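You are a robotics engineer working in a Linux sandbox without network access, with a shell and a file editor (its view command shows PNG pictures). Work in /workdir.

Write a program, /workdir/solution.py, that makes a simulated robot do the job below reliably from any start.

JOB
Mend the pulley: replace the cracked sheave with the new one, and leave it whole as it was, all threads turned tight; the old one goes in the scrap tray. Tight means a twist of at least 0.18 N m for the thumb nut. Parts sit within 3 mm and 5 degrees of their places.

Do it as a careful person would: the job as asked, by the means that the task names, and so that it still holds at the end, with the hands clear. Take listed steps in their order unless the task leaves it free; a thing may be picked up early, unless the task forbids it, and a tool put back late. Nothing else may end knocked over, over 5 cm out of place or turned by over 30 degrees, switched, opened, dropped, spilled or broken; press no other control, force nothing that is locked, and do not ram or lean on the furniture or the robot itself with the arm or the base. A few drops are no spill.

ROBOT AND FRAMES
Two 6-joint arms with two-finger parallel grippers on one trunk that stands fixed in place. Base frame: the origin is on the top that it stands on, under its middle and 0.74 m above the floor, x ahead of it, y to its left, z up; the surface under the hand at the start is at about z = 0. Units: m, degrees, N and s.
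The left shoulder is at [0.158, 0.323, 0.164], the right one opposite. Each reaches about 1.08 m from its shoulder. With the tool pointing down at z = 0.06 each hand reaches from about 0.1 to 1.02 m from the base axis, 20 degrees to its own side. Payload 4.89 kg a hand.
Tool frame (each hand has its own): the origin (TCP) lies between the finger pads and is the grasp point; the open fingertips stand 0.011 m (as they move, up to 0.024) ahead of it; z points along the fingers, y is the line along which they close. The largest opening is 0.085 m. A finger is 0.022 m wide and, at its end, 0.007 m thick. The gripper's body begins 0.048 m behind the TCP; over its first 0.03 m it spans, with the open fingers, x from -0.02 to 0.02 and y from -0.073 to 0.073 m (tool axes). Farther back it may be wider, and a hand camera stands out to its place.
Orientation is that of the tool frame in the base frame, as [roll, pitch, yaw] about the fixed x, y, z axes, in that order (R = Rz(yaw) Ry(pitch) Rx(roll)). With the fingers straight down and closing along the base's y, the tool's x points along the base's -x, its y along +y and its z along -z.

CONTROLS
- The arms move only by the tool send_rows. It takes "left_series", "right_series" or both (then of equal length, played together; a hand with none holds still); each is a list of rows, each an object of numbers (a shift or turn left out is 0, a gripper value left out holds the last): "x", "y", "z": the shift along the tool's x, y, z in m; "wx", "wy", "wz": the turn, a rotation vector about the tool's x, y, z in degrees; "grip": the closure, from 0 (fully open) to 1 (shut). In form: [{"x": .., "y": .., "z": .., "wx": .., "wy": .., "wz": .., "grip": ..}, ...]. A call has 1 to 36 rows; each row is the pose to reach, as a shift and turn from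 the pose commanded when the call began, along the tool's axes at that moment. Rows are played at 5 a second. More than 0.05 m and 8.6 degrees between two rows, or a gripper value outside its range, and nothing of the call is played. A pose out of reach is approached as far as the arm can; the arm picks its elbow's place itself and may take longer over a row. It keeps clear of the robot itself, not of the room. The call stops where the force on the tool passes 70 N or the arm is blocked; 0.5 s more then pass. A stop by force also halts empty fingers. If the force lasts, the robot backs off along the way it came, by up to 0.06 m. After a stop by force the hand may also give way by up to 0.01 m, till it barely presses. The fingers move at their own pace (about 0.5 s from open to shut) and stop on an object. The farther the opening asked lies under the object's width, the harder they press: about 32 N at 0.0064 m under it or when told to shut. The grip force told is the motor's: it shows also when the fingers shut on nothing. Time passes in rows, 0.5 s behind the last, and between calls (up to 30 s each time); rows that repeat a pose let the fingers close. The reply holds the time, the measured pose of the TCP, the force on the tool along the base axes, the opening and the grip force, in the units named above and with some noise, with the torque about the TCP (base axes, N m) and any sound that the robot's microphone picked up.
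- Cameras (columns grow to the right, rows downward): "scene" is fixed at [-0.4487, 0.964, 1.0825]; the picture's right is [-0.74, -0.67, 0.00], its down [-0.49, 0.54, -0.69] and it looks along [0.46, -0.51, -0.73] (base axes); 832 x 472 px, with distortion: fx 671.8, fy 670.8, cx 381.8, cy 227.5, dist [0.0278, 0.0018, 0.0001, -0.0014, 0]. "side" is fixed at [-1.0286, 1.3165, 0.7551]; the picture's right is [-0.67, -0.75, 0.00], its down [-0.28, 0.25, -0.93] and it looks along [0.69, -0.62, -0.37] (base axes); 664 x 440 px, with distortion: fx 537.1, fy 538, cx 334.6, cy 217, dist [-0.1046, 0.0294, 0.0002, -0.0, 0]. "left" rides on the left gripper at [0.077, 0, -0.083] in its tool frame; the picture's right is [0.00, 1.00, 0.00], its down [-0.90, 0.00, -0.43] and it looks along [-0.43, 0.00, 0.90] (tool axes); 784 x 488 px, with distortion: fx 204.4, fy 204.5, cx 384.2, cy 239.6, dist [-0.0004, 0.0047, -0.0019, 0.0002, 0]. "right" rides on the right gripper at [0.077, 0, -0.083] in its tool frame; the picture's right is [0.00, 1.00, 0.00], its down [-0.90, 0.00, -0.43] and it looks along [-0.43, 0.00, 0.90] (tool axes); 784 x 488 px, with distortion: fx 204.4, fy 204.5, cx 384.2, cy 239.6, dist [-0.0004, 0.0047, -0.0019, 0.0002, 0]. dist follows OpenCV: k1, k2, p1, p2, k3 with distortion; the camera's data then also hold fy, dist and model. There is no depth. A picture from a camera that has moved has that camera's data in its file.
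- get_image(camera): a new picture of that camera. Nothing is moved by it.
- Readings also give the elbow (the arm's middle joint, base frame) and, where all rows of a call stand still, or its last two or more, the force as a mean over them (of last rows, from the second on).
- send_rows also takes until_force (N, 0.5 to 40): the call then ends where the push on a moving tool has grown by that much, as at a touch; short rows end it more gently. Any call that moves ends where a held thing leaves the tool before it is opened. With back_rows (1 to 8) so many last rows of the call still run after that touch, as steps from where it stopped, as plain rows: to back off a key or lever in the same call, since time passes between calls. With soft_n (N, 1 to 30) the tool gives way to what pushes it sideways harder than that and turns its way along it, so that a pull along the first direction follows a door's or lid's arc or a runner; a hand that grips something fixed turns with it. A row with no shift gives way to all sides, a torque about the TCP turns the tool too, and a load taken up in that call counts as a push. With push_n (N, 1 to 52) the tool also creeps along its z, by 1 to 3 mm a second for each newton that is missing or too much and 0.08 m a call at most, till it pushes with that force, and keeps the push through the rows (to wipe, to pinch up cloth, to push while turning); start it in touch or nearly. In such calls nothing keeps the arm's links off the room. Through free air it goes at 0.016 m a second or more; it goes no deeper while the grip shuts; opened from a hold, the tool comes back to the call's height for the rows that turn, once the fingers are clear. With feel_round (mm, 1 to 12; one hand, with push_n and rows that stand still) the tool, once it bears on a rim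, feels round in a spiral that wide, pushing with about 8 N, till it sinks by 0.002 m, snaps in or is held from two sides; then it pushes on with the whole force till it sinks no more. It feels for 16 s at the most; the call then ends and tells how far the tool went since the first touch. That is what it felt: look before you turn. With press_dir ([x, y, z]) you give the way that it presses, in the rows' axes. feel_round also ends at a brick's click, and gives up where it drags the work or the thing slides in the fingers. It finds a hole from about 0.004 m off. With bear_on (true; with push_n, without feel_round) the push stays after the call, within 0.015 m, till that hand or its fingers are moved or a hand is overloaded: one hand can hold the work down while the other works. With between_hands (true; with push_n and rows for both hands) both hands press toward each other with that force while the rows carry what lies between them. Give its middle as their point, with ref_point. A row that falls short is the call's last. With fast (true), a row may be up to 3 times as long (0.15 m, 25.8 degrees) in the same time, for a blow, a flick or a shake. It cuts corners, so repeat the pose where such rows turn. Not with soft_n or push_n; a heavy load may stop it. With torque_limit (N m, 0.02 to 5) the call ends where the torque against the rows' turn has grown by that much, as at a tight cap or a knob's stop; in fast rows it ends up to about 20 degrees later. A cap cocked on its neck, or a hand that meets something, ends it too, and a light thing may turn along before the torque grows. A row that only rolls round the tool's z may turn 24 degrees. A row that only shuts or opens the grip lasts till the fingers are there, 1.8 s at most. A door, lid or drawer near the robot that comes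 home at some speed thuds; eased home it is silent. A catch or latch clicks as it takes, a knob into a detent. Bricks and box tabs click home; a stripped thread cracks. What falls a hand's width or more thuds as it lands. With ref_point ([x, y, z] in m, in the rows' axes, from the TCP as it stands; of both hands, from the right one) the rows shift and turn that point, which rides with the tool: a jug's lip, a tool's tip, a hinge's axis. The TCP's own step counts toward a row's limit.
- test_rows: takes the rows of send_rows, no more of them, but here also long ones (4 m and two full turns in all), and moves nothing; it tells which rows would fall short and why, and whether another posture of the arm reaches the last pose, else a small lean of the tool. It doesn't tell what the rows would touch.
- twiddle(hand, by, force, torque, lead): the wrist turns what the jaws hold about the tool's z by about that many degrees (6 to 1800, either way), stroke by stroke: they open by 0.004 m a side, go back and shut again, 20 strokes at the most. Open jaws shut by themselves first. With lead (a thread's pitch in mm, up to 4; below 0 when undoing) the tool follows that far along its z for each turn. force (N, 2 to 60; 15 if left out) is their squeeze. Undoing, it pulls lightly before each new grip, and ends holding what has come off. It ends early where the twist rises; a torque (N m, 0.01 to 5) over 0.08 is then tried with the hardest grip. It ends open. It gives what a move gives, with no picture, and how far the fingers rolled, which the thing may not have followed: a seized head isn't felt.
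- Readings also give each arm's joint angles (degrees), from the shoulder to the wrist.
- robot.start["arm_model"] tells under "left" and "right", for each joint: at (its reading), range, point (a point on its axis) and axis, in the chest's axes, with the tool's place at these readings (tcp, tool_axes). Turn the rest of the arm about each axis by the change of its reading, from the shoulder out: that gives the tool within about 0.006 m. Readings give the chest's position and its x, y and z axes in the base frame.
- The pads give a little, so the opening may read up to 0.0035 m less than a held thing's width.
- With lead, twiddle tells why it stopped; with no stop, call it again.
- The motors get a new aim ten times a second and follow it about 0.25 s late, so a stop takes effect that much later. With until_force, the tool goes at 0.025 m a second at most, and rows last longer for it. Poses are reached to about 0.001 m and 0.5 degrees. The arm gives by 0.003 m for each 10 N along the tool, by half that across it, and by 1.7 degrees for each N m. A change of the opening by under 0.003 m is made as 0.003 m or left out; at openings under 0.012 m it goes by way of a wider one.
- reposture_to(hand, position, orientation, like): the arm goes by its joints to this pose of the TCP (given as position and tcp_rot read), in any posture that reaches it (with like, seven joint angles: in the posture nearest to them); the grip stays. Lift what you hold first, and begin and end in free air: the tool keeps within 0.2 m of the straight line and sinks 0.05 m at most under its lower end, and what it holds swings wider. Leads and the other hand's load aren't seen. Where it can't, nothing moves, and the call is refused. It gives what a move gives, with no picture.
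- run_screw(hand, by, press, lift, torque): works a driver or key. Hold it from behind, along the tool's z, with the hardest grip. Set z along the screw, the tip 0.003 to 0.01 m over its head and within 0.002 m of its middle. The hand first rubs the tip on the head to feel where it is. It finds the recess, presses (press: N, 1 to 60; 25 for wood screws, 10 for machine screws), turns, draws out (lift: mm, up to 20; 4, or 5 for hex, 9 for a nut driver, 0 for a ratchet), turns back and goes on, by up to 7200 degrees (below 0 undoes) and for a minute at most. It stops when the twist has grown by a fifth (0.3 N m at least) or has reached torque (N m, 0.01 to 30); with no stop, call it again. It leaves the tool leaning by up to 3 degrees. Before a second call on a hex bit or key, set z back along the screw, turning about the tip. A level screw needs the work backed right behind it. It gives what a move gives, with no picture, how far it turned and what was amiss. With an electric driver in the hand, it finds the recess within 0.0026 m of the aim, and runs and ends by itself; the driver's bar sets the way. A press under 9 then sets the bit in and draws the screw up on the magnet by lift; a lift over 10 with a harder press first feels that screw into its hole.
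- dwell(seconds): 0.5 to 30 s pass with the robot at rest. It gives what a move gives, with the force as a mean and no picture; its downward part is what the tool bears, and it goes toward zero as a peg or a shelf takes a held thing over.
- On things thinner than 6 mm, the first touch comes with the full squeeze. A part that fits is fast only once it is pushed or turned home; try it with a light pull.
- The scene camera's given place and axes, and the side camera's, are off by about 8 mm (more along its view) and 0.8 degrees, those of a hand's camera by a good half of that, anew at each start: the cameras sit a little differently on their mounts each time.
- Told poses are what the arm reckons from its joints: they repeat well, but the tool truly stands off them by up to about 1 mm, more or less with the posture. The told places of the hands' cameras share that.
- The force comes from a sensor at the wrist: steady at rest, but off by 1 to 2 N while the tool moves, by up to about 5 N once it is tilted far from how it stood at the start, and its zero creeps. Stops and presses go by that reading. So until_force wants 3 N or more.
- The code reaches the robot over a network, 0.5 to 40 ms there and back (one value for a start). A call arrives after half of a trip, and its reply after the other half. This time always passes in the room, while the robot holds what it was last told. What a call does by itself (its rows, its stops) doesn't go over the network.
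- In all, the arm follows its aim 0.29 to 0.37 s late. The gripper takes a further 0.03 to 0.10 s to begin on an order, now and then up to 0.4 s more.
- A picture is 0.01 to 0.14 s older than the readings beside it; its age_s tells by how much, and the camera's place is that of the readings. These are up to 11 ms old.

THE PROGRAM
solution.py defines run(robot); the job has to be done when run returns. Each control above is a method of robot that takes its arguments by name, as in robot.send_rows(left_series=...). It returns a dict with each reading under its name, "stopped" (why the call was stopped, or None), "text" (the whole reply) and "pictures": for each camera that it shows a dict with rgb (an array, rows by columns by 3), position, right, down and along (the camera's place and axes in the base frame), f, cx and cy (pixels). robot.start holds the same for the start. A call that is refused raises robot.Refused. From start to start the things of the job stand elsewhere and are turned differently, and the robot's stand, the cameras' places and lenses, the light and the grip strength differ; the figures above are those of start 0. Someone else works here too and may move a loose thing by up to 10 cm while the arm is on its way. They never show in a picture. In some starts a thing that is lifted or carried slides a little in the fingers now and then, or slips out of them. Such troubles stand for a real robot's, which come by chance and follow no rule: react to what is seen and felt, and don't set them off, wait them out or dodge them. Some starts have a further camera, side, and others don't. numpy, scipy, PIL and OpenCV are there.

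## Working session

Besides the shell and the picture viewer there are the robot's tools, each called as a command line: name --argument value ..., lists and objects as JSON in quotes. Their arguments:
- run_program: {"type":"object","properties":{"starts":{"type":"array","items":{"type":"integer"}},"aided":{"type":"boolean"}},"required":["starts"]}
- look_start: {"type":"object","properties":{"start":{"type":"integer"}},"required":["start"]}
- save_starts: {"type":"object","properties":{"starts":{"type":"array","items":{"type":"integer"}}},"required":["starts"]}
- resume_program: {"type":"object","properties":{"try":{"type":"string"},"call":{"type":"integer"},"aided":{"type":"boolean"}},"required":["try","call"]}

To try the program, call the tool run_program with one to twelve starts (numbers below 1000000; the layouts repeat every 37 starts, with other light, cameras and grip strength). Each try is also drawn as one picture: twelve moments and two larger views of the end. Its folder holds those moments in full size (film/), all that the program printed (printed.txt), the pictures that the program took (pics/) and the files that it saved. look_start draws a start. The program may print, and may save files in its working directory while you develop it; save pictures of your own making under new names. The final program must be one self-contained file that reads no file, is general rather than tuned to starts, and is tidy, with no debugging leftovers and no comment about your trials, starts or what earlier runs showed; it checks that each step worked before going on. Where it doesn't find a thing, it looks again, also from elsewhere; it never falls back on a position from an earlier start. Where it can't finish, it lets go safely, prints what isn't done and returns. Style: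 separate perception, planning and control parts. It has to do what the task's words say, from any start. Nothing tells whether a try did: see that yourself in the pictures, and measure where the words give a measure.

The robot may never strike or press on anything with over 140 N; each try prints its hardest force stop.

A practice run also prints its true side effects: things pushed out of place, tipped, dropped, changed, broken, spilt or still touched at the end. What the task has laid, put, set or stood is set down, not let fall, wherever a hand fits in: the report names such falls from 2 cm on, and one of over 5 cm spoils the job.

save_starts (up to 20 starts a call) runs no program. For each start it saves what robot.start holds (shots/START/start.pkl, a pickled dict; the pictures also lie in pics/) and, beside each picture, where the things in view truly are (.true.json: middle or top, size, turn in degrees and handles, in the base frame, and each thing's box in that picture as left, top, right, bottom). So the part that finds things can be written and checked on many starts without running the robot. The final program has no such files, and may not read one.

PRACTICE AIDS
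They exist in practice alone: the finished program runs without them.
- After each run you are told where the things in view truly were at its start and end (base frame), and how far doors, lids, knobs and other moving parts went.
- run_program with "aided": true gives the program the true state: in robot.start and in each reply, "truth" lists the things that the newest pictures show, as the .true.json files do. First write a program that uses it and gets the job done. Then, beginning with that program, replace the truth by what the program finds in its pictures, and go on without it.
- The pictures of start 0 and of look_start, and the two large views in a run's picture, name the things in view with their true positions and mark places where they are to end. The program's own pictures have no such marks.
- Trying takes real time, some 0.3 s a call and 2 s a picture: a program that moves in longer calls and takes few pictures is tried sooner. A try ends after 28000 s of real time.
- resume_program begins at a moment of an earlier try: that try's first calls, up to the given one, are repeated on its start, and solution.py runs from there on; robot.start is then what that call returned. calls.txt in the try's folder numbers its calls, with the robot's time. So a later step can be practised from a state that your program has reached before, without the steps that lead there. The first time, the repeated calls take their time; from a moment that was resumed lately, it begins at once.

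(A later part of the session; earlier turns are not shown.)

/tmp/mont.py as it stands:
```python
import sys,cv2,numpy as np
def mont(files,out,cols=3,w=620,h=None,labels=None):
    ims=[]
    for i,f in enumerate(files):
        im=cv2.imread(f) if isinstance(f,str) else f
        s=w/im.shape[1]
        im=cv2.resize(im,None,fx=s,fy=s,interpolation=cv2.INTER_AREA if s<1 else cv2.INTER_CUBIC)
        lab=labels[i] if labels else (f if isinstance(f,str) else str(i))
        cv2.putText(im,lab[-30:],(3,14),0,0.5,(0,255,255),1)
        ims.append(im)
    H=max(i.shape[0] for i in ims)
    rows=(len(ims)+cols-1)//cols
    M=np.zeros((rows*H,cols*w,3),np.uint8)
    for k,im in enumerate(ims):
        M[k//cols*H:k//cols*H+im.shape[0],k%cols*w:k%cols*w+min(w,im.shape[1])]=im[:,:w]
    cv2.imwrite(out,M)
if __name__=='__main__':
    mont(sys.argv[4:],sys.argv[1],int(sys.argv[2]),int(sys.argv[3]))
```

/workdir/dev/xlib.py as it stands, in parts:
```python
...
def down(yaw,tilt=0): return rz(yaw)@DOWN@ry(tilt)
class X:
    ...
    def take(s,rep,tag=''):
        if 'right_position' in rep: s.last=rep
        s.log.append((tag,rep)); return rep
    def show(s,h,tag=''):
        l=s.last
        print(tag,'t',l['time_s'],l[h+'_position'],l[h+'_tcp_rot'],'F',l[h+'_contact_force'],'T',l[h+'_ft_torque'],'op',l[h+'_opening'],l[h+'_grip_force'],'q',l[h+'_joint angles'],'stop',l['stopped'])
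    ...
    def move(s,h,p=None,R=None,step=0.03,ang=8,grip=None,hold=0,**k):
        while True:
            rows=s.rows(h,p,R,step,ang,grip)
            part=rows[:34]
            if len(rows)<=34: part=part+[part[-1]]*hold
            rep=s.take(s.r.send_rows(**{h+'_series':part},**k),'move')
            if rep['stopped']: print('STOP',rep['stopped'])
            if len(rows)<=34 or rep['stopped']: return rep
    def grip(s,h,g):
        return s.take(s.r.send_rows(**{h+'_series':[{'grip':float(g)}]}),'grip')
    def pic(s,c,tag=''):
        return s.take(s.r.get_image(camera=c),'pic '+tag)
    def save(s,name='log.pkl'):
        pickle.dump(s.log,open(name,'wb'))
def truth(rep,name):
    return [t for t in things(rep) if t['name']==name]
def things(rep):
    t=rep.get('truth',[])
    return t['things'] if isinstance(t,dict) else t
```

run_program --starts '[4]' --aided true

```text
start 4: the program ran to its end; ended at 33 s after 27 calls; force stops 0; side effects: none; picture: runs/003_start4/film.png
truly, at the start (base frame, m): pulley shell middle [0.319, 0.17, 0.037], turned -98.0 degrees; sheave middle [0.225, 0.416, 0.007], turned -162.0 degrees; middle plate middle [0.316, 0.15, 0.039], turned -98.0 degrees; sheave middle [0.316, 0.15, 0.043], turned -98.0 degrees; outer cheek middle [0.316, 0.15, 0.055], turned -98.0 degrees; thumb nut middle [0.323, 0.195, 0.066], turned -98.0 degrees; thumb nut middle [0.31, 0.104, 0.066], turned -98.0 degrees; cracked sheave middle [0.316, 0.15, 0.019], turned -98.0 degrees; scrap top [0.317, -0.14, 0.004], turned -90.0 degrees; leaflet middle [0.577, 0.201, 0.133], turned -90.0 degrees; scrap tray middle [0.317, -0.14, 0.015], turned -90.0 degrees
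truly, at the end (base frame, m): pulley shell middle [0.319, 0.17, 0.037], turned -98.0 degrees; sheave middle [0.225, 0.416, 0.007], turned -162.0 degrees; middle plate middle [0.316, 0.15, 0.039], turned -98.0 degrees; outer cheek middle [0.316, 0.15, 0.055], turned -98.0 degrees; thumb nut middle [0.323, 0.195, 0.066], turned -98.0 degrees; thumb nut middle [0.31, 0.104, 0.066], turned -98.0 degrees; scrap top [0.317, -0.14, 0.004], turned -90.0 degrees; leaflet middle [0.577, 0.201, 0.133], turned -90.0 degrees; scrap tray middle [0.317, -0.14, 0.015], turned -90.0 degrees
[53.5, 18.9, 0.0, 89.4, 108.4, 90.0, 53.4] stop None
 t 9.7 [0.3161, 0.1502, 0.1191] [-180.0, 0.0, -180.0] F [-0.2, -0.2, 0.8] T [0.04, -0.02, 0.0] op 0.0852 0.1 q [53.5, 23.5, 0.0, 96.0, 119.5, 90.0, 53.4] stop None
 t 9.7 [0.3161, 0.1502, 0.1191] [-180.0, 0.0, -180.0] F [-0.2, -0.2, 0.8] T [0.04, -0.02, 0.0] op 0.0852 0.1 q [53.5, 23.5, 0.0, 96.0, 119.5, 90.0, 53.4] stop None
 t 12.1 [0.316, 0.1503, 0.12] [180.0, 0.0, -135.0] F [0.0, 0.2, 0.2] T [-0.04, -0.01, -0.01] op 0.0852 0.0 q [53.4, 23.4, 0.0, 96.0, 119.4, 90.0, 8.5] stop None
 t 12.1 [0.316, 0.1503, 0.12] [180.0, 0.0, -135.0] F [0.0, 0.2, 0.2] T [-0.04, -0.01, -0.01] op 0.0852 0.0 q [53.4, 23.4, 0.0, 96.0, 119.4, 90.0, 8.5] stop None
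 t 14.2 [0.316, 0.1503, 0.1199] [179.9, 0.0, -97.9] F [0.0, 0.0, -0.4] T [0.0, 0.0, 0.0] op 0.0852 0.0 q [53.4, 23.4, 0.0, 95.9, 119.3, 89.9, -28.7] stop None
 t 14.2 [0.316, 0.1503, 0.1199] [179.9, 0.0, -97.9] F [0.0, 0.0, -0.4] T [0.0, 0.0, 0.0] op 0.0852 0.0 q [53.4, 23.4, 0.0, 95.9, 119.3, 89.9, -28.7] stop None
 t 15.6 [0.3162, 0.1499, 0.0955] [179.9, 0.0, -97.9] F [0.2, -0.5, 0.5] T [0.07, 0.03, 0.01] op 0.0852 0.1 q [53.4, 25.0, 0.0, 97.6, 122.6, 89.9, -28.7] stop None
 t 15.6 [0.3162, 0.1499, 0.0955] [179.9, 0.0, -97.9] F [0.2, -0.5, 0.5] T [0.07, 0.03, 0.01] op 0.0852 0.1 q [53.4, 25.0, 0.0, 97.6, 122.6, 89.9, -28.7] stop None
 t 20.0 [0.3161, 0.1495, 0.1202] [180.0, 0.2, 134.9] F [0.3, -0.3, -0.5] T [0.04, 0.04, -0.01] op 0.0852 0.1 q [53.5, 23.3, 0.0, 96.0, 119.3, 90.2, 98.5] stop None
 t 20.0 [0.3161, 0.1495, 0.1202] [180.0, 0.2, 134.9] F [0.3, -0.3, -0.5] T [0.04, 0.04, -0.01] op 0.0852 0.1 q [53.5, 23.3, 0.0, 96.0, 119.3, 90.2, 98.5] stop None
 t 22.6 [0.3159, 0.1503, 0.1199] [180.0, -0.1, 81.9] F [-0.2, -0.1, -0.3] T [0.02, -0.03, 0.01] op 0.0852 0.1 q [53.4, 23.4, 0.0, 96.0, 119.5, 89.9, 151.5] stop None
 t 22.6 [0.3159, 0.1503, 0.1199] [180.0, -0.1, 81.9] F [-0.2, -0.1, -0.3] T [0.02, -0.03, 0.01] op 0.0852 0.1 q [53.4, 23.4, 0.0, 96.0, 119.5, 89.9, 151.5] stop None
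 t 29.9 [0.296, 0.1499, 0.11] [-179.9, 30.1, 172.3] F [-0.9, 0.1, -0.6] T [0.02, -0.16, 0.04] op 0.0852 0.1 q [65.9, 24.9, 0.0, 104.0, 138.1, 118.8, 71.2] stop None
 t 32.7 [0.2951, 0.1504, 0.11] [-180.0, -29.7, 172.1] F [0.2, 0.4, 1.1] T [-0.07, -0.08, -0.01] op 0.0852 0.1 q [45.7, 28.6, 0.0, 89.6, 99.4, 66.5, 49.6] stop None
right hand would fall short: row 1 (row 1: the arm would meet the robot's body; short by 0.031 m and 0.0 degrees; no clear posture reaches the last pose from here)
```

```bash
cd /workdir/runs/003_start4; ls . pics film; cat calls.txt | head -40; head -c 5000 printed.txt | tail -c 3000; python3 /tmp/mont.py /tmp/v/a.png 2 900 $(ls pics/*right.png | head -6)
```

```text
.:
calls.txt
film
film.png
log.pkl
pics
printed.txt
solution.py

film:
00_0s.png
01_6s.png
02_6s.png
03_12s.png
04_20s.png
05_20s.png
06_26s.png
07_26s.png
08_33s.png
09_33s.png
10_33s.png
11_33s.png

pics:
000_left.json
000_left.png
000_right.json
000_right.png
000_scene.json
000_scene.png
000_side.json
000_side.png
004_right.json
004_right.png
006_right.json
006_right.png
008_right.json
008_right.png
011_right.json
011_right.png
013_right.json
013_right.png
015_right.json
015_right.png
018_right.json
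018_right.png
020_right.json
020_right.png
024_right.json
024_right.png
026_right.json
026_right.png
029_right.json
029_right.png
030_scene.json
030_scene.png
031_side.json
031_side.png
1 3.0 s send_rows
2 5.9 s send_rows
3 6.0 s get_image
4 7.9 s send_rows
5 7.9 s get_image
6 9.7 s send_rows
7 9.7 s get_image
8 12.1 s send_rows
9 12.1 s get_image
10 14.2 s send_rows
11 14.3 s get_image
12 15.6 s send_rows
13 15.7 s get_image
14 20.0 s send_rows
15 20.1 s get_image
16 22.6 s send_rows
17 22.6 s get_image
18 26.2 s send_rows
19 27.9 s send_rows
20 28.0 s get_image
21 29.9 s send_rows
22 29.9 s get_image
23 32.7 s send_rows
24 32.7 s get_image
25 32.8 s get_image
26 32.8 s get_image
27 32.9 s test_rows
, 0.2997]
right_tcp_rot: [-179.9, 0.1, -180.0]
right_contact_force: [0.1, -0.4, 0.3]
right_ft_torque: [0.08, 0.01, -0.01]
right_opening: 0.0852
right_grip_force: 0.0
right_joint angles: [53.5, 16.3, 0.0, 78.1, 94.4, 90.2, 53.5]
right_elbow: [0.125, -0.3201, 0.5721]
right joints allow a turn about the tool's z of: [120.0, -220.0]
chest position: [0.0002, 0.0, 0.1639]
chest axes: [[1.0, 0.0, 0.0], [0.0, 1.0, 0.0], [0.0, 0.0, 1.0]]
dict_keys(['stopped', 'text', 'time_s', 'left_position', 'left_tcp_rot', 'left_contact_force', 'left_ft_torque', 'left_opening', 'left_grip_force', 'left_joint angles', 'left_elbow', 'right_position', 'right_tcp_rot', 'right_contact_force', 'right_ft_torque', 'right_opening', 'right_grip_force', 'right_joint angles', 'right_elbow', "right joints allow a turn about the tool's z of", 'chest position', 'chest axes', 'truth', 'pictures'])
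{}
taken
dict_keys(['stopped', 'text', 'taken', 'truth', 'pictures'])
[{'name': 'pulley shell', 'centre': [0.319, 0.17, 0.037], 'size': [0.169, 0.056, 0.069], 'yaw': -98.0, 'tilt': 0, 'foot_top_z': [0.002, 0.071]}, {'name': 'sheave', 'centre': [0.225, 0.416, 0.007], 'size': [0.052, 0.052, 0.014], 'yaw': -162.0, 'tilt': 0, 'foot_top_z': [0.0, 0.014]}, {'name': 'middle plate', 'centre': [0.316, 0.15, 0.039], 'size': [0.128, 0.056, 0.024], 'yaw': -98.0, 'tilt': 0, 'foot_top_z': [0.027, 0.051]}, {'name': 'outer cheek', 'centre': [0.316, 0.15, 0.055], 'size': [0.128, 0.056, 0.009], 'yaw': -98.0, 'tilt': 0, 'foot_top_z': [0.051, 0.06]}, {'name': 'thumb nut', 'centre': [0.323, 0.195, 0.066], 'size': [0.026, 0.026, 0.013], 'yaw': -98.0, 'tilt': 0, 'foot_top_z': [0.06, 0.073]}, {'name': 'thumb nut', 'centre': [0.31, 0.104, 0.066], 'size': [0.026, 0.026, 0.013], 'yaw': -98.0, 'tilt': 0, 'foot_top_z': [0.06, 0.073]}, {'name': 'scrap', 'top': [0.317, -0.14, 0.004], 'size': [0.124, 0.104], 'yaw': -90.0}, {'name': 'leaflet', 'centre': [0.577, 0.201, 0.133], 'size': [0.42, 0.193, 0.265], 'yaw': -90.0, 'tilt': 0, 'foot_top_z': [0.0, 0.265]}, {'name': 'scrap tray', 'centre': [0.317, -0.14, 0.015], 'size': [0.13, 0.11, 0.03], 'yaw': -90.0, 'tilt': 0, 'foot_top_z': [0.0, 0.03]}]
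 t 7.9 [0.3156, 0.1499, 0.2006] [-180.0, 0.0, -180.0] F [-0.1, -0.2, 0.6] T [0.02, -0.02, 0.0] op 0.0852 0.1 q [53.5, 18.9, 0.0, 89.4, 108.4, 90.0, 53.4] stop None
 t 7.9 [0.3156, 0.1499, 0.2006] [-180.0, 0.0, -180.0] F [-0.1, -0.2, 0.6] T [0.02, -0.02, 0.0] op 0.0852 0.1 q [53.5, 18.9, 0.0, 89.4, 108.4, 90.0, 53.4] stop None
 t 9.7 [0.3161, 0.1502, 0.1191] [-180.0, 0.0, -180.0] F [-0.2, -0.2, 0.8] T [0.04, -0.02, 0.0] op 0.0852 0.1 q [53.5, 23.5, 0.0, 96.0, 119.5, 90.0, 53.4] stop None
 t 9.7 [0.3161, 0.1502, 0.1191] [-180.0, 0.0, -180.0] F [-0.2, -0.2, 0.8] T [0.04, -0.02, 0.0] op 0.0852 0.1 q [53.5, 23.5, 0.0, 96.0, 119.5, 90.0, 53.4] stop None
 t 12.1 [0.316, 0.1503, 0.12] [180.0, 0.0, -135.0] F [0.0, 0.2, 0.2] T [-0.04, -0.01, -0.01] op 0.0852 0.0 q [53.4, 23.4, 0.0, 96.0, 119.4, 90.0, 8.5] stop None
 t 12.1 [0.316, 0.1503, 0.12] 
```

View /tmp/v/a.png

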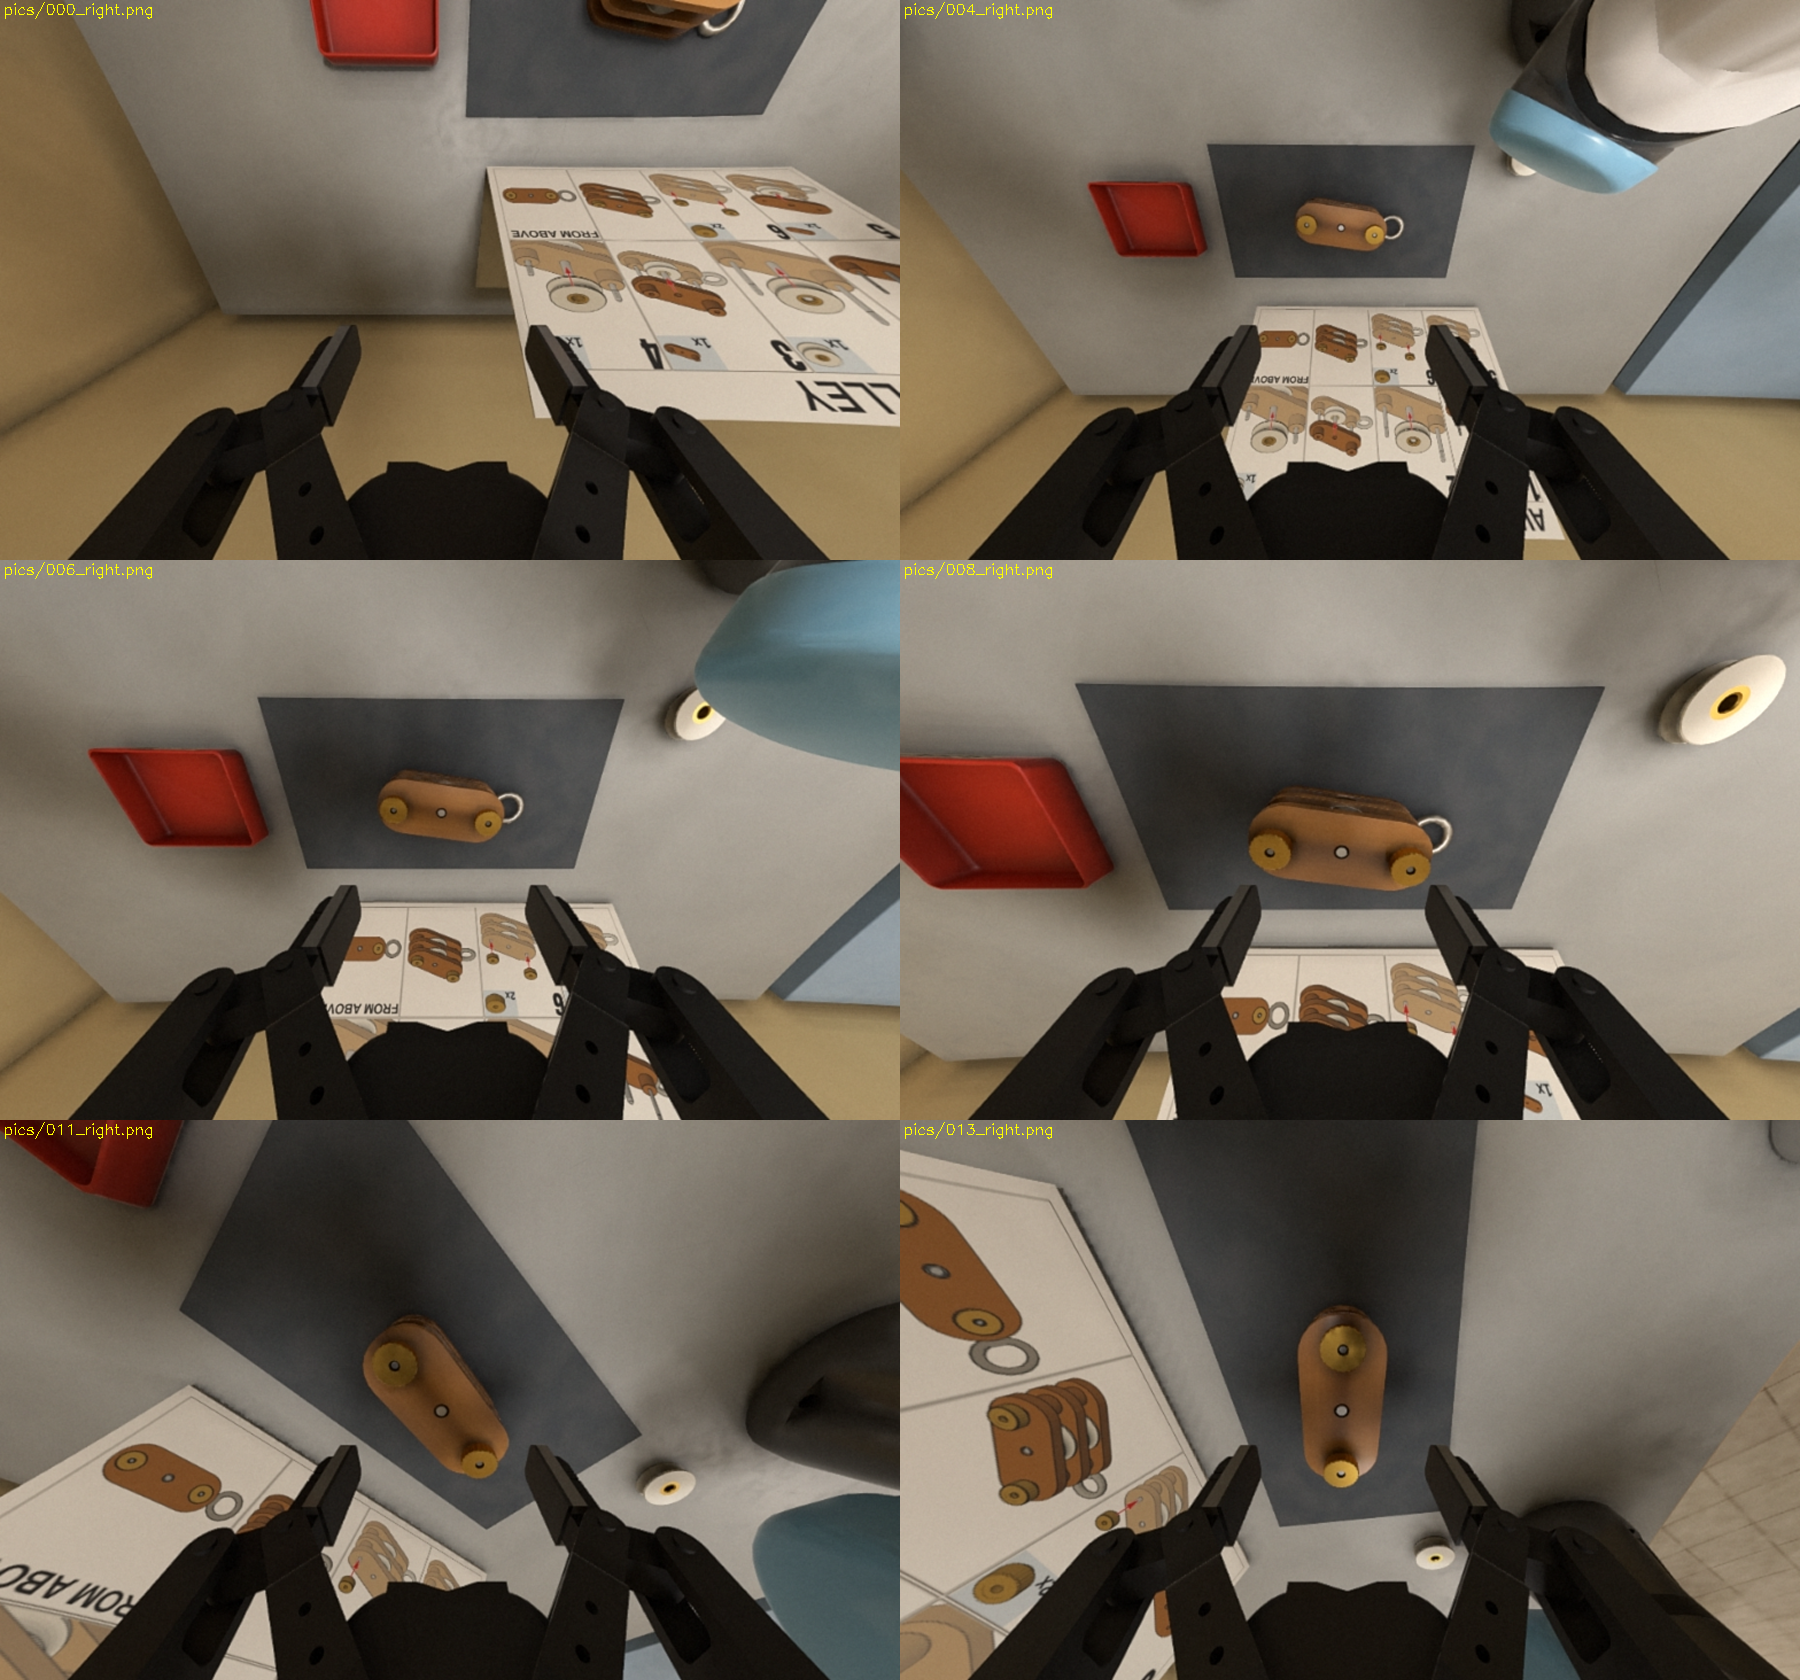

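```bash
cd /workdir/runs/003_start4; python3 - <<'E'
import cv2,sys
sys.path.insert(0,'/tmp')
from mont import mont
ims=[cv2.imread(f'pics/{n}_right.png')[120:380,242:542] for n in('015','024','026','029')]
mont(ims,'/tmp/v/a.png',2,900)
E
python3 /tmp/mont.py /tmp/v/b.png 2 900 pics/030_scene.png pics/031_side.png pics/020_right.png pics/029_right.png
```

```text
(no output)
```

View /tmp/v/a.png

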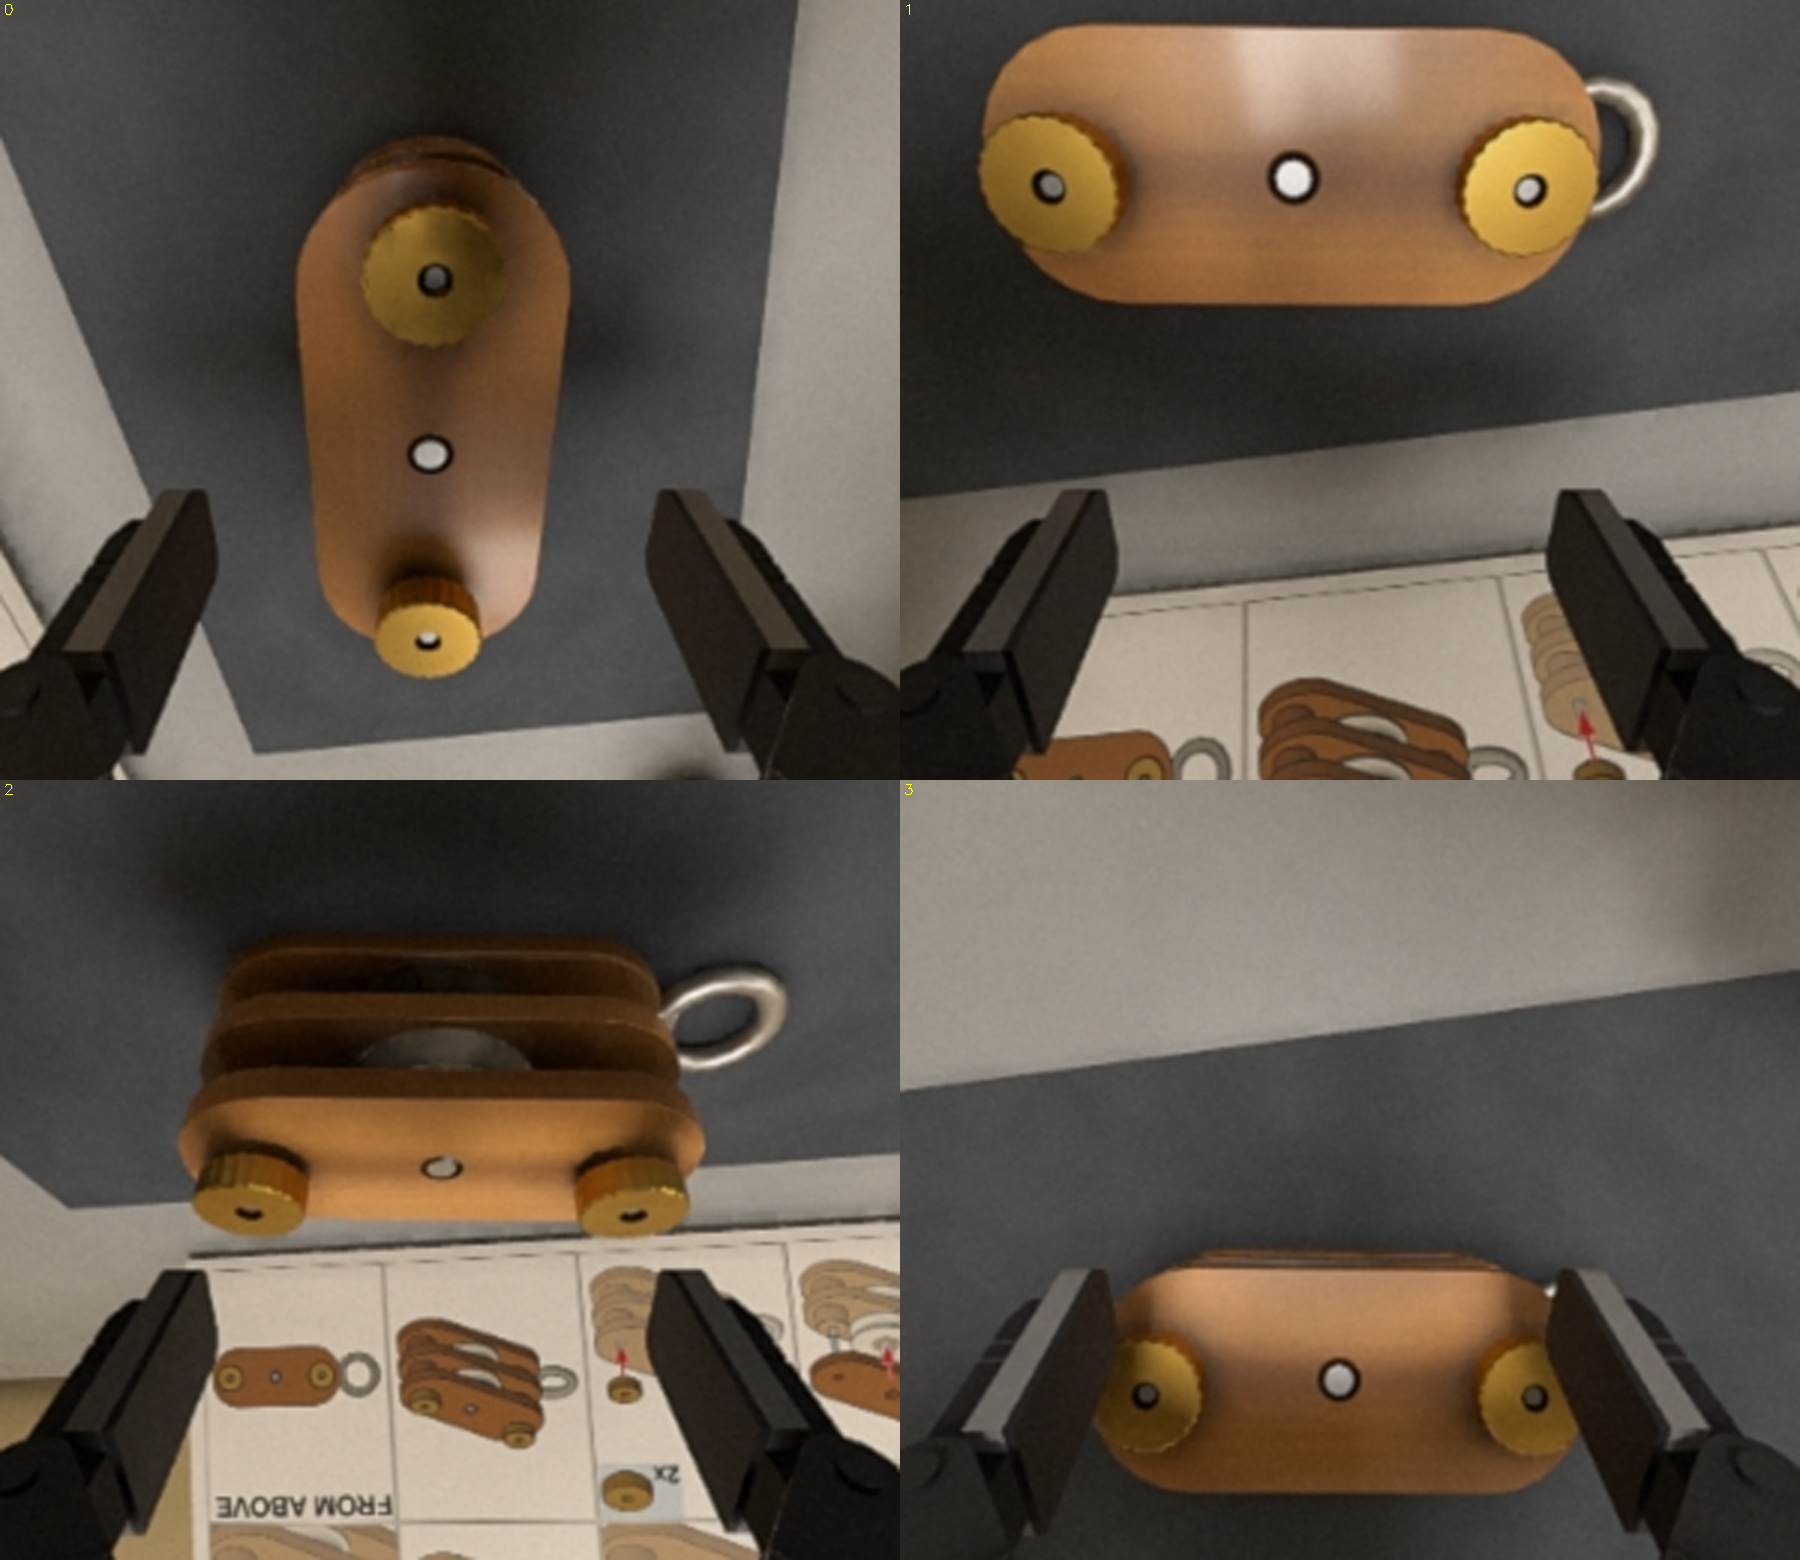

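```bash
cd /workdir/dev && cat > e2.py <<'E'
def tr(x,cam='right',names=('pulley shell','thumb nut')):
    rep=x.pic(cam)
    for t in things(rep):
        if t['name'] in names: print('    ',t['name'],t['centre'],t['yaw'],t['tilt'],t['foot_top_z'])
    return rep
def run(robot):
    x=X(robot)
    c=np.array(truth(robot.start,'outer cheek')[0]['centre']); yaw=truth(robot.start,'outer cheek')[0]['yaw']
    n=sorted([t['centre'] for t in truth(robot.start,'thumb nut')],key=lambda v:v[1])
    x.move('left',[0.25,0.7,0.35]); x.show('left')
    x.move('right',[c[0],c[1],0.30],down(0))
    p=n[0]
    x.move('right',[p[0],p[1],0.12],down(45),grip=0.5,hold=2)
    x.move('right',[p[0],p[1],0.0865],down(45),step=0.01,hold=2); x.show('right'); tr(x)
    x.grip('right',1); x.show('right'); tr(x)
    for k in range(4):
        rows=[{'wz':-4.0*(i+1)} for i in range(2)]
        rep=x.take(robot.send_rows(right_series=rows+[rows[-1]]*3)); x.show('right')
    tr(x)
    for k in range(3):
        rows=[{'wz':4.0*(i+1)} for i in range(2)]
        rep=x.take(robot.send_rows(right_series=rows+[rows[-1]]*3)); x.show('right')
    tr(x)
    rep=x.take(robot.send_rows(right_series=[{}]*8,push_n=20)); x.show('right'); print(rep['text'])
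    for k in range(6):
        rows=[{'wz':-2.0*(i+1)} for i in range(2)]
        rep=x.take(robot.send_rows(right_series=rows+[rows[-1]]*3,push_n=20)); x.show('right')
    tr(x)
    x.grip('right',0.6); x.show('right')
    x.move('right',[p[0],p[1],0.0865],down(45),step=0.01,hold=2); x.show('right')
    for k in range(3):
        rep=x.take(robot.twiddle(hand='right',by=-360,lead=-1.0)); print(rep['text'][:400]);x.show('right'); tr(x)
    print(rep)
    x.save()
E
cat xlib.py e2.py > ../solution.py
```

```text
(no output)
```

run_program --starts '[4]' --aided true

```text
start 4: the program ran to its end; ended at 156 s after 32 calls; force stops 0; side effects: none; picture: runs/004_start4/film.png
truly, at the start (base frame, m): pulley shell middle [0.319, 0.17, 0.037], turned -98.0 degrees; sheave middle [0.225, 0.416, 0.007], turned -162.0 degrees; middle plate middle [0.316, 0.15, 0.039], turned -98.0 degrees; sheave middle [0.316, 0.15, 0.043], turned -98.0 degrees; outer cheek middle [0.316, 0.15, 0.055], turned -98.0 degrees; thumb nut middle [0.323, 0.195, 0.066], turned -98.0 degrees; thumb nut middle [0.31, 0.104, 0.066], turned -98.0 degrees; cracked sheave middle [0.316, 0.15, 0.019], turned -98.0 degrees; scrap top [0.317, -0.14, 0.004], turned -90.0 degrees; leaflet middle [0.577, 0.201, 0.133], turned -90.0 degrees; scrap tray middle [0.317, -0.14, 0.015], turned -90.0 degrees
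truly, at the end (base frame, m): pulley shell middle [0.314, 0.166, 0.037], turned -95.0 degrees; sheave middle [0.225, 0.416, 0.007], turned -162.0 degrees; middle plate middle [0.312, 0.146, 0.039], turned -95.0 degrees; outer cheek middle [0.312, 0.146, 0.055], turned -95.0 degrees; thumb nut middle [0.316, 0.192, 0.066], turned -95.0 degrees; thumb nut middle [0.308, 0.1, 0.07], turned -61.0 degrees; scrap top [0.317, -0.14, 0.004], turned -90.0 degrees; scrap tray middle [0.317, -0.14, 0.015], turned -90.0 degrees; leaflet middle [0.577, 0.201, 0.133], turned -90.0 degrees
-0.3, 0.1, 0.0]\nright_mean force: [-0.41, -0.27, -0.04]\nright_ft_torque: [0.0, -0.05, 0.0]\nright_opening: 0.038\nright_grip_force: 0.1\nright_joint angles: [51.4, 20.7, 0.0, 105.2, 124.9, 90.7, 6.7]\nright_elbow: [0.1481, -0.2981, 0.5621]\nchest position: [0.0002, 0.0, 0.1639]\nchest axes: [[1.0, 0.0, 0.0], [0.0, 1.0, 0.0], [0.0, 0.0, 1.0]]\nfingers rolled: -360.0\nstrokes: 4', 'time_s': 155.6, 'left_position': [0.2497, 0.7, 0.3503], 'left_tcp_rot': [-180.0, 0.0, 180.0], 'left_contact_force': [0.5, -0.3, 0.1], 'left_mean force': [0.28, -0.39, 0.26], 'left_ft_torque': [0.04, 0.07, 0.0], 'left_opening': 0.0852, 'left_grip_force': 0.0, 'left_joint angles': [-79.3, -25.0, 0.0, 108.7, 83.8, 90.0, -79.2], 'left_elbow': [0.034, 0.242, 0.5491], 'right_position': [0.3096, 0.1016, 0.088], 'right_tcp_rot': [-179.2, -0.9, -135.3], 'right_contact_force': [-0.3, 0.1, 0.0], 'right_mean force': [-0.41, -0.27, -0.04], 'right_ft_torque': [0.0, -0.05, 0.0], 'right_opening': 0.038, 'right_grip_force': 0.1, 'right_joint angles': [51.4, 20.7, 0.0, 105.2, 124.9, 90.7, 6.7], 'right_elbow': [0.1481, -0.2981, 0.5621], 'chest position': [0.0002, 0.0, 0.1639], 'chest axes': [[1.0, 0.0, 0.0], [0.0, 1.0, 0.0], [0.0, 0.0,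 1.0]], 'fingers rolled': -360.0, 'strokes': 4, 'truth': [{'name': 'pulley shell', 'centre': [0.314, 0.166, 0.037], 'size': [0.169, 0.056, 0.069], 'yaw': -95.0, 'tilt': 0, 'foot_top_z': [0.002, 0.071]}, {'name': 'sheave', 'centre': [0.225, 0.416, 0.007], 'size': [0.052, 0.052, 0.014], 'yaw': -162.0, 'tilt': 0, 'foot_top_z': [0.0, 0.014]}, {'name': 'middle plate', 'centre': [0.312, 0.146, 0.039], 'size': [0.128, 0.056, 0.024], 'yaw': -95.0, 'tilt': 0, 'foot_top_z': [0.027, 0.051]}, {'name': 'outer cheek', 'centre': [0.312, 0.146, 0.055], 'size': [0.128, 0.056, 0.009], 'yaw': -95.0, 'tilt': 0, 'foot_top_z': [0.051, 0.06]}, {'name': 'thumb nut', 'centre': [0.316, 0.192, 0.066], 'size': [0.026, 0.026, 0.013], 'yaw': -95.0, 'tilt': 0, 'foot_top_z': [0.06, 0.073]}, {'name': 'thumb nut', 'centre': [0.308, 0.1, 0.07], 'size': [0.026, 0.026, 0.013], 'yaw': -61.0, 'tilt': 0, 'foot_top_z': [0.063, 0.076]}, {'name': 'scrap', 'top': [0.317, -0.14, 0.004], 'size': [0.124, 0.104], 'yaw': -90.0}, {'name': 'scrap tray', 'centre': [0.317, -0.14, 0.015], 'size': [0.13, 0.11, 0.03], 'yaw': -90.0, 'tilt': 0, 'foot_top_z': [0.0, 0.03]}, {'name': 'leaflet', 'centre': [0.577, 0.201, 0.133], 'size': [0.42, 0.193, 0.265], 'yaw': -90.0, 'tilt': 0, 'foot_top_z': [0.0, 0.265]}], 'pictures': {}}
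```

```bash
cd /workdir/runs/; cd $(ls -d */ | tail -1); pwd; cut -c1-260 printed.txt
```

```text
/workdir/runs/004_start4
 t 3.6 [0.2495, 0.7004, 0.3504] [-179.9, 0.1, 180.0] F [0.1, -0.4, 0.1] T [0.06, 0.0, -0.01] op 0.0852 0.0 q [-79.4, -24.9, 0.0, 108.6, 83.7, 89.9, -79.4] stop None
 t 10.9 [0.3101, 0.1037, 0.0864] [179.6, 0.1, -134.7] F [0.0, 0.3, 0.1] T [-0.05, 0.0, 0.02] op 0.0428 0.1 q [51.0, 20.5, 0.0, 106.1, 126.8, 89.7, 5.7] stop None
     pulley shell [0.319, 0.17, 0.037] -98.0 0 [0.002, 0.071]
     thumb nut [0.323, 0.195, 0.066] -98.0 0 [0.06, 0.073]
     thumb nut [0.31, 0.104, 0.066] -98.0 0 [0.06, 0.073]
 t 12.8 [0.3098, 0.1037, 0.0867] [179.6, 0.2, -134.7] F [-1.5, 0.2, 1.4] T [-0.01, 0.0, 0.04] op 0.0256 41.7 q [51.0, 20.5, 0.0, 106.2, 126.8, 89.6, 5.7] stop None
     pulley shell [0.319, 0.17, 0.037] -98.0 0 [0.002, 0.071]
     thumb nut [0.323, 0.195, 0.067] -98.0 0 [0.06, 0.073]
     thumb nut [0.31, 0.104, 0.067] -98.0 0 [0.06, 0.073]
 t 14.6 [0.3099, 0.1036, 0.0867] [179.7, 0.2, -126.9] F [-0.3, -0.2, 0.8] T [0.0, -0.06, -0.01] op 0.0256 41.2 q [51.0, 20.5, 0.0, 106.2, 126.9, 89.7, -2.1] stop None
 t 16.3 [0.31, 0.1036, 0.0867] [179.8, 0.2, -118.9] F [-0.4, -0.3, 0.2] T [0.03, -0.07, -0.01] op 0.0256 41.6 q [51.0, 20.5, 0.0, 106.1, 126.8, 89.7, -10.1] stop None
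 t 18.1 [0.31, 0.1036, 0.0867] [179.8, 0.2, -111.0] F [-0.1, -0.4, 0.1] T [0.05, -0.05, -0.02] op 0.0256 42.0 q [51.0, 20.5, 0.0, 106.1, 126.8, 89.7, -18.0] stop None
 t 19.8 [0.3101, 0.1036, 0.0868] [179.8, 0.2, -102.8] F [-0.1, 0.1, 0.5] T [-0.01, -0.04, -0.02] op 0.0256 41.9 q [51.0, 20.5, 0.0, 106.1, 126.7, 89.7, -26.2] stop None
     pulley shell [0.319, 0.17, 0.037] -98.0 0 [0.002, 0.071]
     thumb nut [0.323, 0.195, 0.066] -98.0 0 [0.06, 0.073]
     thumb nut [0.31, 0.104, 0.067] -66.0 0 [0.06, 0.073]
 t 21.6 [0.31, 0.1036, 0.0867] [179.8, 0.2, -110.7] F [-0.6, -0.1, 0.3] T [0.0, -0.06, 0.02] op 0.0256 41.8 q [51.0, 20.5, 0.0, 106.1, 126.7, 89.7, -18.3] stop None
 t 23.3 [0.31, 0.1036, 0.0867] [179.8, 0.2, -118.7] F [-0.1, 0.3, 0.1] T [-0.03, 0.02, 0.03] op 0.0256 41.0 q [51.0, 20.5, 0.0, 106.1, 126.8, 89.7, -10.3] stop None
 t 25.0 [0.3099, 0.1036, 0.0867] [179.8, 0.2, -126.6] F [-0.4, -0.1, 0.3] T [0.01, -0.03, 0.03] op 0.0256 41.7 q [51.0, 20.5, 0.0, 106.2, 126.9, 89.8, -2.4] stop None
     pulley shell [0.319, 0.17, 0.037] -98.0 0 [0.002, 0.071]
     thumb nut [0.323, 0.195, 0.066] -98.0 0 [0.06, 0.073]
     thumb nut [0.31, 0.104, 0.066] -90.0 0 [0.06, 0.073]
 t 27.4 [0.3101, 0.1038, 0.0866] [179.8, 0.3, -126.6] F [-4.1, -5.0, 21.9] T [-0.17, 0.03, -0.01] op 0.0256 42.2 q [51.0, 20.5, 0.0, 106.2, 127.0, 89.8, -2.3] stop None
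time_s: 27.4
left_position: [0.2496, 0.7, 0.3504]
left_tcp_rot: [-180.0, 0.0, 180.0]
left_contact_force: [0.4, -0.4, 0.2]
left_mean force: [0.2, -0.42, -0.01]
left_ft_torque: [0.06, 0.06, -0.01]
left_opening: 0.0852
left_grip_force: 0.0
left_joint angles: [-79.3, -25.0, 0.0, 108.7, 83.8, 90.0, -79.2]
left_elbow: [0.034, 0.242, 0.5491]
right_position: [0.3101, 0.1038, 0.0866]
right_tcp_rot: [179.8, 0.3, -126.6]
right_contact_force: [-4.1, -5.0, 21.9]
right_mean force: [-3.42, -4.47, 18.26]
right_ft_torque: [-0.17, 0.03, -0.01]
right_opening: 0.0256
right_grip_force: 42.2
right_joint angles: [51.0, 20.5, 0.0, 106.2, 127.0, 89.8, -2.3]
right_elbow: [0.148, -0.3002, 0.5621]
right joints allow a turn about the tool's z of: [170.0, -170.0]
chest position: [0.0002, 0.0, 0.1639]
chest axes: [[1.0, 0.0, 0.0002], [0.0, 1.0, 0.0001], [-0.0002, -0.0001, 1.0]]
 t 29.1 [0.3104, 0.104, 0.0866] [179.8, 0.2, -123.0] F [-3.6, -4.4, 19.5] T [-0.13, 0.02, -0.02] op 0.0256 42.1 q [51.0, 20.6, 0.0, 106.1, 126.8, 89.8, -6.0] stop None
 t 30.9 [0.3104, 0.1041, 0.0865] [179.9, 0.4, -119.0] F [-1.1, -2.6, 18.4] T [-0.1, 0.0, -0.02] op 0.0256 42.1 q [51.0, 20.5, 0.0, 106.2, 127.1, 89.8, -10.0] stop None
 t 32.6 [0.3106, 0.1042, 0.0865] [179.8, 0.3, -114.9] F [-1.3, -2.6, 18.3] T [-0.11, -0.09, -0.02] op 0.0256 41.8 q [51.0, 20.6, 0.0, 106.0, 126.8, 89.8, -14.0] stop None
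 t 34.3 [0.3107, 0.1041, 0.0863] [179.9, 0.3, -110.9] F [-1.3, -3.3, 18.8] T [0.01, -0.1, -0.01] op 0.0256 42.0 q [51.0, 20.6, 0.0, 106.1, 126.9, 89.8, -18.1] stop None
 t 36.1 [0.3108, 0.1042, 0.0863] [179.9, 0.4, -106.8] F [-0.8, -3.5, 18.5] T [0.01, -0.02, -0.02] op 0.0256 41.6 q [51.0, 20.6, 0.0, 106.1, 127.0, 89.7, -22.2] stop None
 t 37.8 [0.3108, 0.1043, 0.0863] [180.0, 0.5, -102.8] F [-0.9, -3.0, 18.8] T [-0.08, 0.02, -0.02] op 0.0256 41.8 q [51.0, 20.6, 0.0, 106.2, 127.2, 89.8, -26.2] stop None
     pulley shell [0.32, 0.171, 0.037] -98.0 0 [0.002, 0.071]
     thumb nut [0.323, 0.196, 0.066] -98.0 0 [0.06, 0.073]
     thumb nut [0.311, 0.105, 0.066] -66.0 0 [0.06, 0.073]
 t 39.4 [0.3108, 0.1044, 0.0863] [180.0, 0.5, -102.8] F [0.1, 0.0, 0.4] T [0.0, 0.0, 0.01] op 0.0345 0.0 q [51.0, 20.6, 0.0, 106.2, 127.2, 89.8, -26.2] stop None
 t 41.5 [0.3104, 0.1047, 0.0828] [179.9, 0.2, -134.6] F [1.2, 3.1, 11.1] T [0.01, -0.11, 0.11] op 0.0348 1.6 q [51.1, 20.9, 0.0, 106.1, 127.3, 90.0, 5.8] stop None
time_s: 79.4
left_position: [0.2497, 0.7, 0.3503]
left_tcp_rot: [-180.0, 0.0, 180.0]
left_contact_force: [0.3, -0.5, 0.1]
left_mean force: [0.15, -0.48, 0.27]
left_ft_torque: [0.06, 0.05, -0.01]
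left_opening: 0.0852
left_grip_force: 0.2
left_joint angles: [-79.3, -25.0, 0.0, 108.7, 83.8, 90.0, -79.2]
left_elbow: [0.034, 0.242, 0.5491]
right_position: [0.3098, 0.1024, 0.0849]
right_tcp_rot: [-179.8
 t 79.4 [0.3098, 0.1024, 0.0849] [-179.8, -0.4, -135.3] F [-0.5, 0.2, -0.6] T [-0.01, -0.06, 0.01] op 0.038 0.1 q [51.1, 20.8, 0.0, 105.9, 126.2, 90.1, 6.4] stop None
     pulley shell [0.315, 0.169, 0.037] -94.0 0 [0.002, 0.071]
     thumb nut [0.317, 0.194, 0.066] -94.0 0 [0.06, 0.073]
     thumb nut [0.31, 0.102, 0.068] -63.0 0 [0.061, 0.074]
time_s: 117.3
left_position: [0.2497, 0.7, 0.3503]
left_tcp_rot: [-180.0, 0.0, 180.0]
left_contact_force: [0.3, -0.4, 0.3]
left_mean force: [0.32, -0.37, 0.31]
left_ft_torque: [0.06, 0.03, 0.0]
left_opening: 0.0852
left_grip_force: 0.1
left_joint angles: [-79.3, -25.0, 0.0, 108.7, 83.8, 90.0, -79.2]
left_elbow: [0.034, 0.242, 0.5491]
right_position: [0.3098, 0.1015, 0.0858]
right_tcp_rot: [-179.5,
 t 117.3 [0.3098, 0.1015, 0.0858] [-179.5, -0.7, -135.1] F [-0.3, -0.2, -0.4] T [0.03, -0.04, -0.01] op 0.038 0.1 q [51.2, 20.7, 0.0, 105.6, 125.6, 90.4, 6.3] stop None
     pulley shell [0.315, 0.168, 0.037] -94.0 0 [0.002, 0.071]
     thumb nut [0.317, 0.193, 0.066] -94.0 0 [0.06, 0.073]
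     thumb nut [0.31, 0.101, 0.069] -62.0 0 [0.062, 0.075]
time_s: 155.6
left_position: [0.2497, 0.7, 0.3503]
left_tcp_rot: [-180.0, 0.0, 180.0]
left_contact_force: [0.5, -0.3, 0.1]
left_mean force: [0.28, -0.39, 0.26]
left_ft_torque: [0.04, 0.07, 0.0]
left_opening: 0.0852
left_grip_force: 0.0
left_joint angles: [-79.3, -25.0, 0.0, 108.7, 83.8, 90.0, -79.2]
left_elbow: [0.034, 0.242, 0.5491]
right_position: [0.3096, 0.1016, 0.088]
right_tcp_rot: [-179.2, 
 t 155.6 [0.3096, 0.1016, 0.088] [-179.2, -0.9, -135.3] F [-0.3, 0.1, 0.0] T [0.0, -0.05, 0.0] op 0.038 0.1 q [51.4, 20.7, 0.0, 105.2, 124.9, 90.7, 6.7] stop None
     pulley shell [0.314, 0.166, 0.037] -95.0 0 [0.002, 0.071]
     thumb nut [0.316, 0.192, 0.066] -95.0 0 [0.06, 0.073]
     thumb nut [0.308, 0.1, 0.07] -61.0 0 [0.063, 0.076]
{'stopped': None, 'text': 'time_s: 155.6\nleft_position: [0.2497, 0.7, 0.3503]\nleft_tcp_rot: [-180.0, 0.0, 180.0]\nleft_contact_force: [0.5, -0.3, 0.1]\nleft_mean force: [0.28, -0.39, 0.26]\nleft_ft_torque: [0.04, 0.07, 0.0]\nleft_opening: 0.0852\nleft_grip_f
```

```bash
cd /workdir/dev && cat > e3.py <<'E'
def tr(x,cam='right',names=('pulley shell','thumb nut')):
    rep=x.pic(cam)
    print('    ',[(t['name'][:5],t['centre'],t['yaw'],t['tilt']) for t in things(rep) if t['name'] in names])
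    return rep
def sh(x,h='right'):
    l=x.last
    print(l['time_s'],l[h+'_position'],l[h+'_tcp_rot'],'F',l[h+'_contact_force'],'T',l[h+'_ft_torque'],'op',l[h+'_opening'],l['stopped'],[ (k,v) for k,v in l.items() if k not in x.r.start and 'mean' not in k and 'allow' not in k])
def run(robot):
    x=X(robot)
    c=np.array(truth(robot.start,'outer cheek')[0]['centre']); yaw=truth(robot.start,'outer cheek')[0]['yaw']
    n=sorted([t['centre'] for t in truth(robot.start,'thumb nut')],key=lambda v:v[1])
    x.move('left',[0.25,0.7,0.35])
    x.move('right',[c[0],c[1],0.30],down(0))
    p=n[0]
    x.move('right',[p[0],p[1],0.12],down(45),grip=0.5,hold=2)
    x.move('right',[p[0],p[1],0.0865],down(45),step=0.01,hold=2); sh(x)
    x.grip('right',1); sh(x); tr(x)
    rep=x.take(robot.send_rows(right_series=[{}]*8,push_n=25)); sh(x)
    for k in range(14):
        rep=x.take(robot.send_rows(right_series=[{'wz':4.0}]*2,push_n=25)); sh(x)
        if rep['right_ft_torque'][2]>0.33: break
    tr(x)
    print('back')
    for k in range(24):
        rep=x.take(robot.send_rows(right_series=[{'wz':-1.0 if k<8 else -4}]*2,push_n=25)); sh(x)
    tr(x)
    print('limit')
    rep=x.take(robot.send_rows(right_series=[{'wz':3.0*(i+1)} for i in range(30)],push_n=25,torque_limit=0.25)); sh(x)
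    tr(x)
    rep=x.take(robot.send_rows(right_series=[{}]*3)); sh(x)
    rep=x.take(robot.send_rows(right_series=[{'z':-0.003}]*3)); sh(x)
    rep=x.take(robot.send_rows(right_series=[{'z':-0.003}]*3)); sh(x)
    x.grip('right',0.6); sh(x)
    rep=x.take(robot.send_rows(right_series=[{}]*3)); sh(x)
    tr(x)
    x.save()
E
cat xlib.py e3.py > ../solution.py
```

```text
(no output)
```

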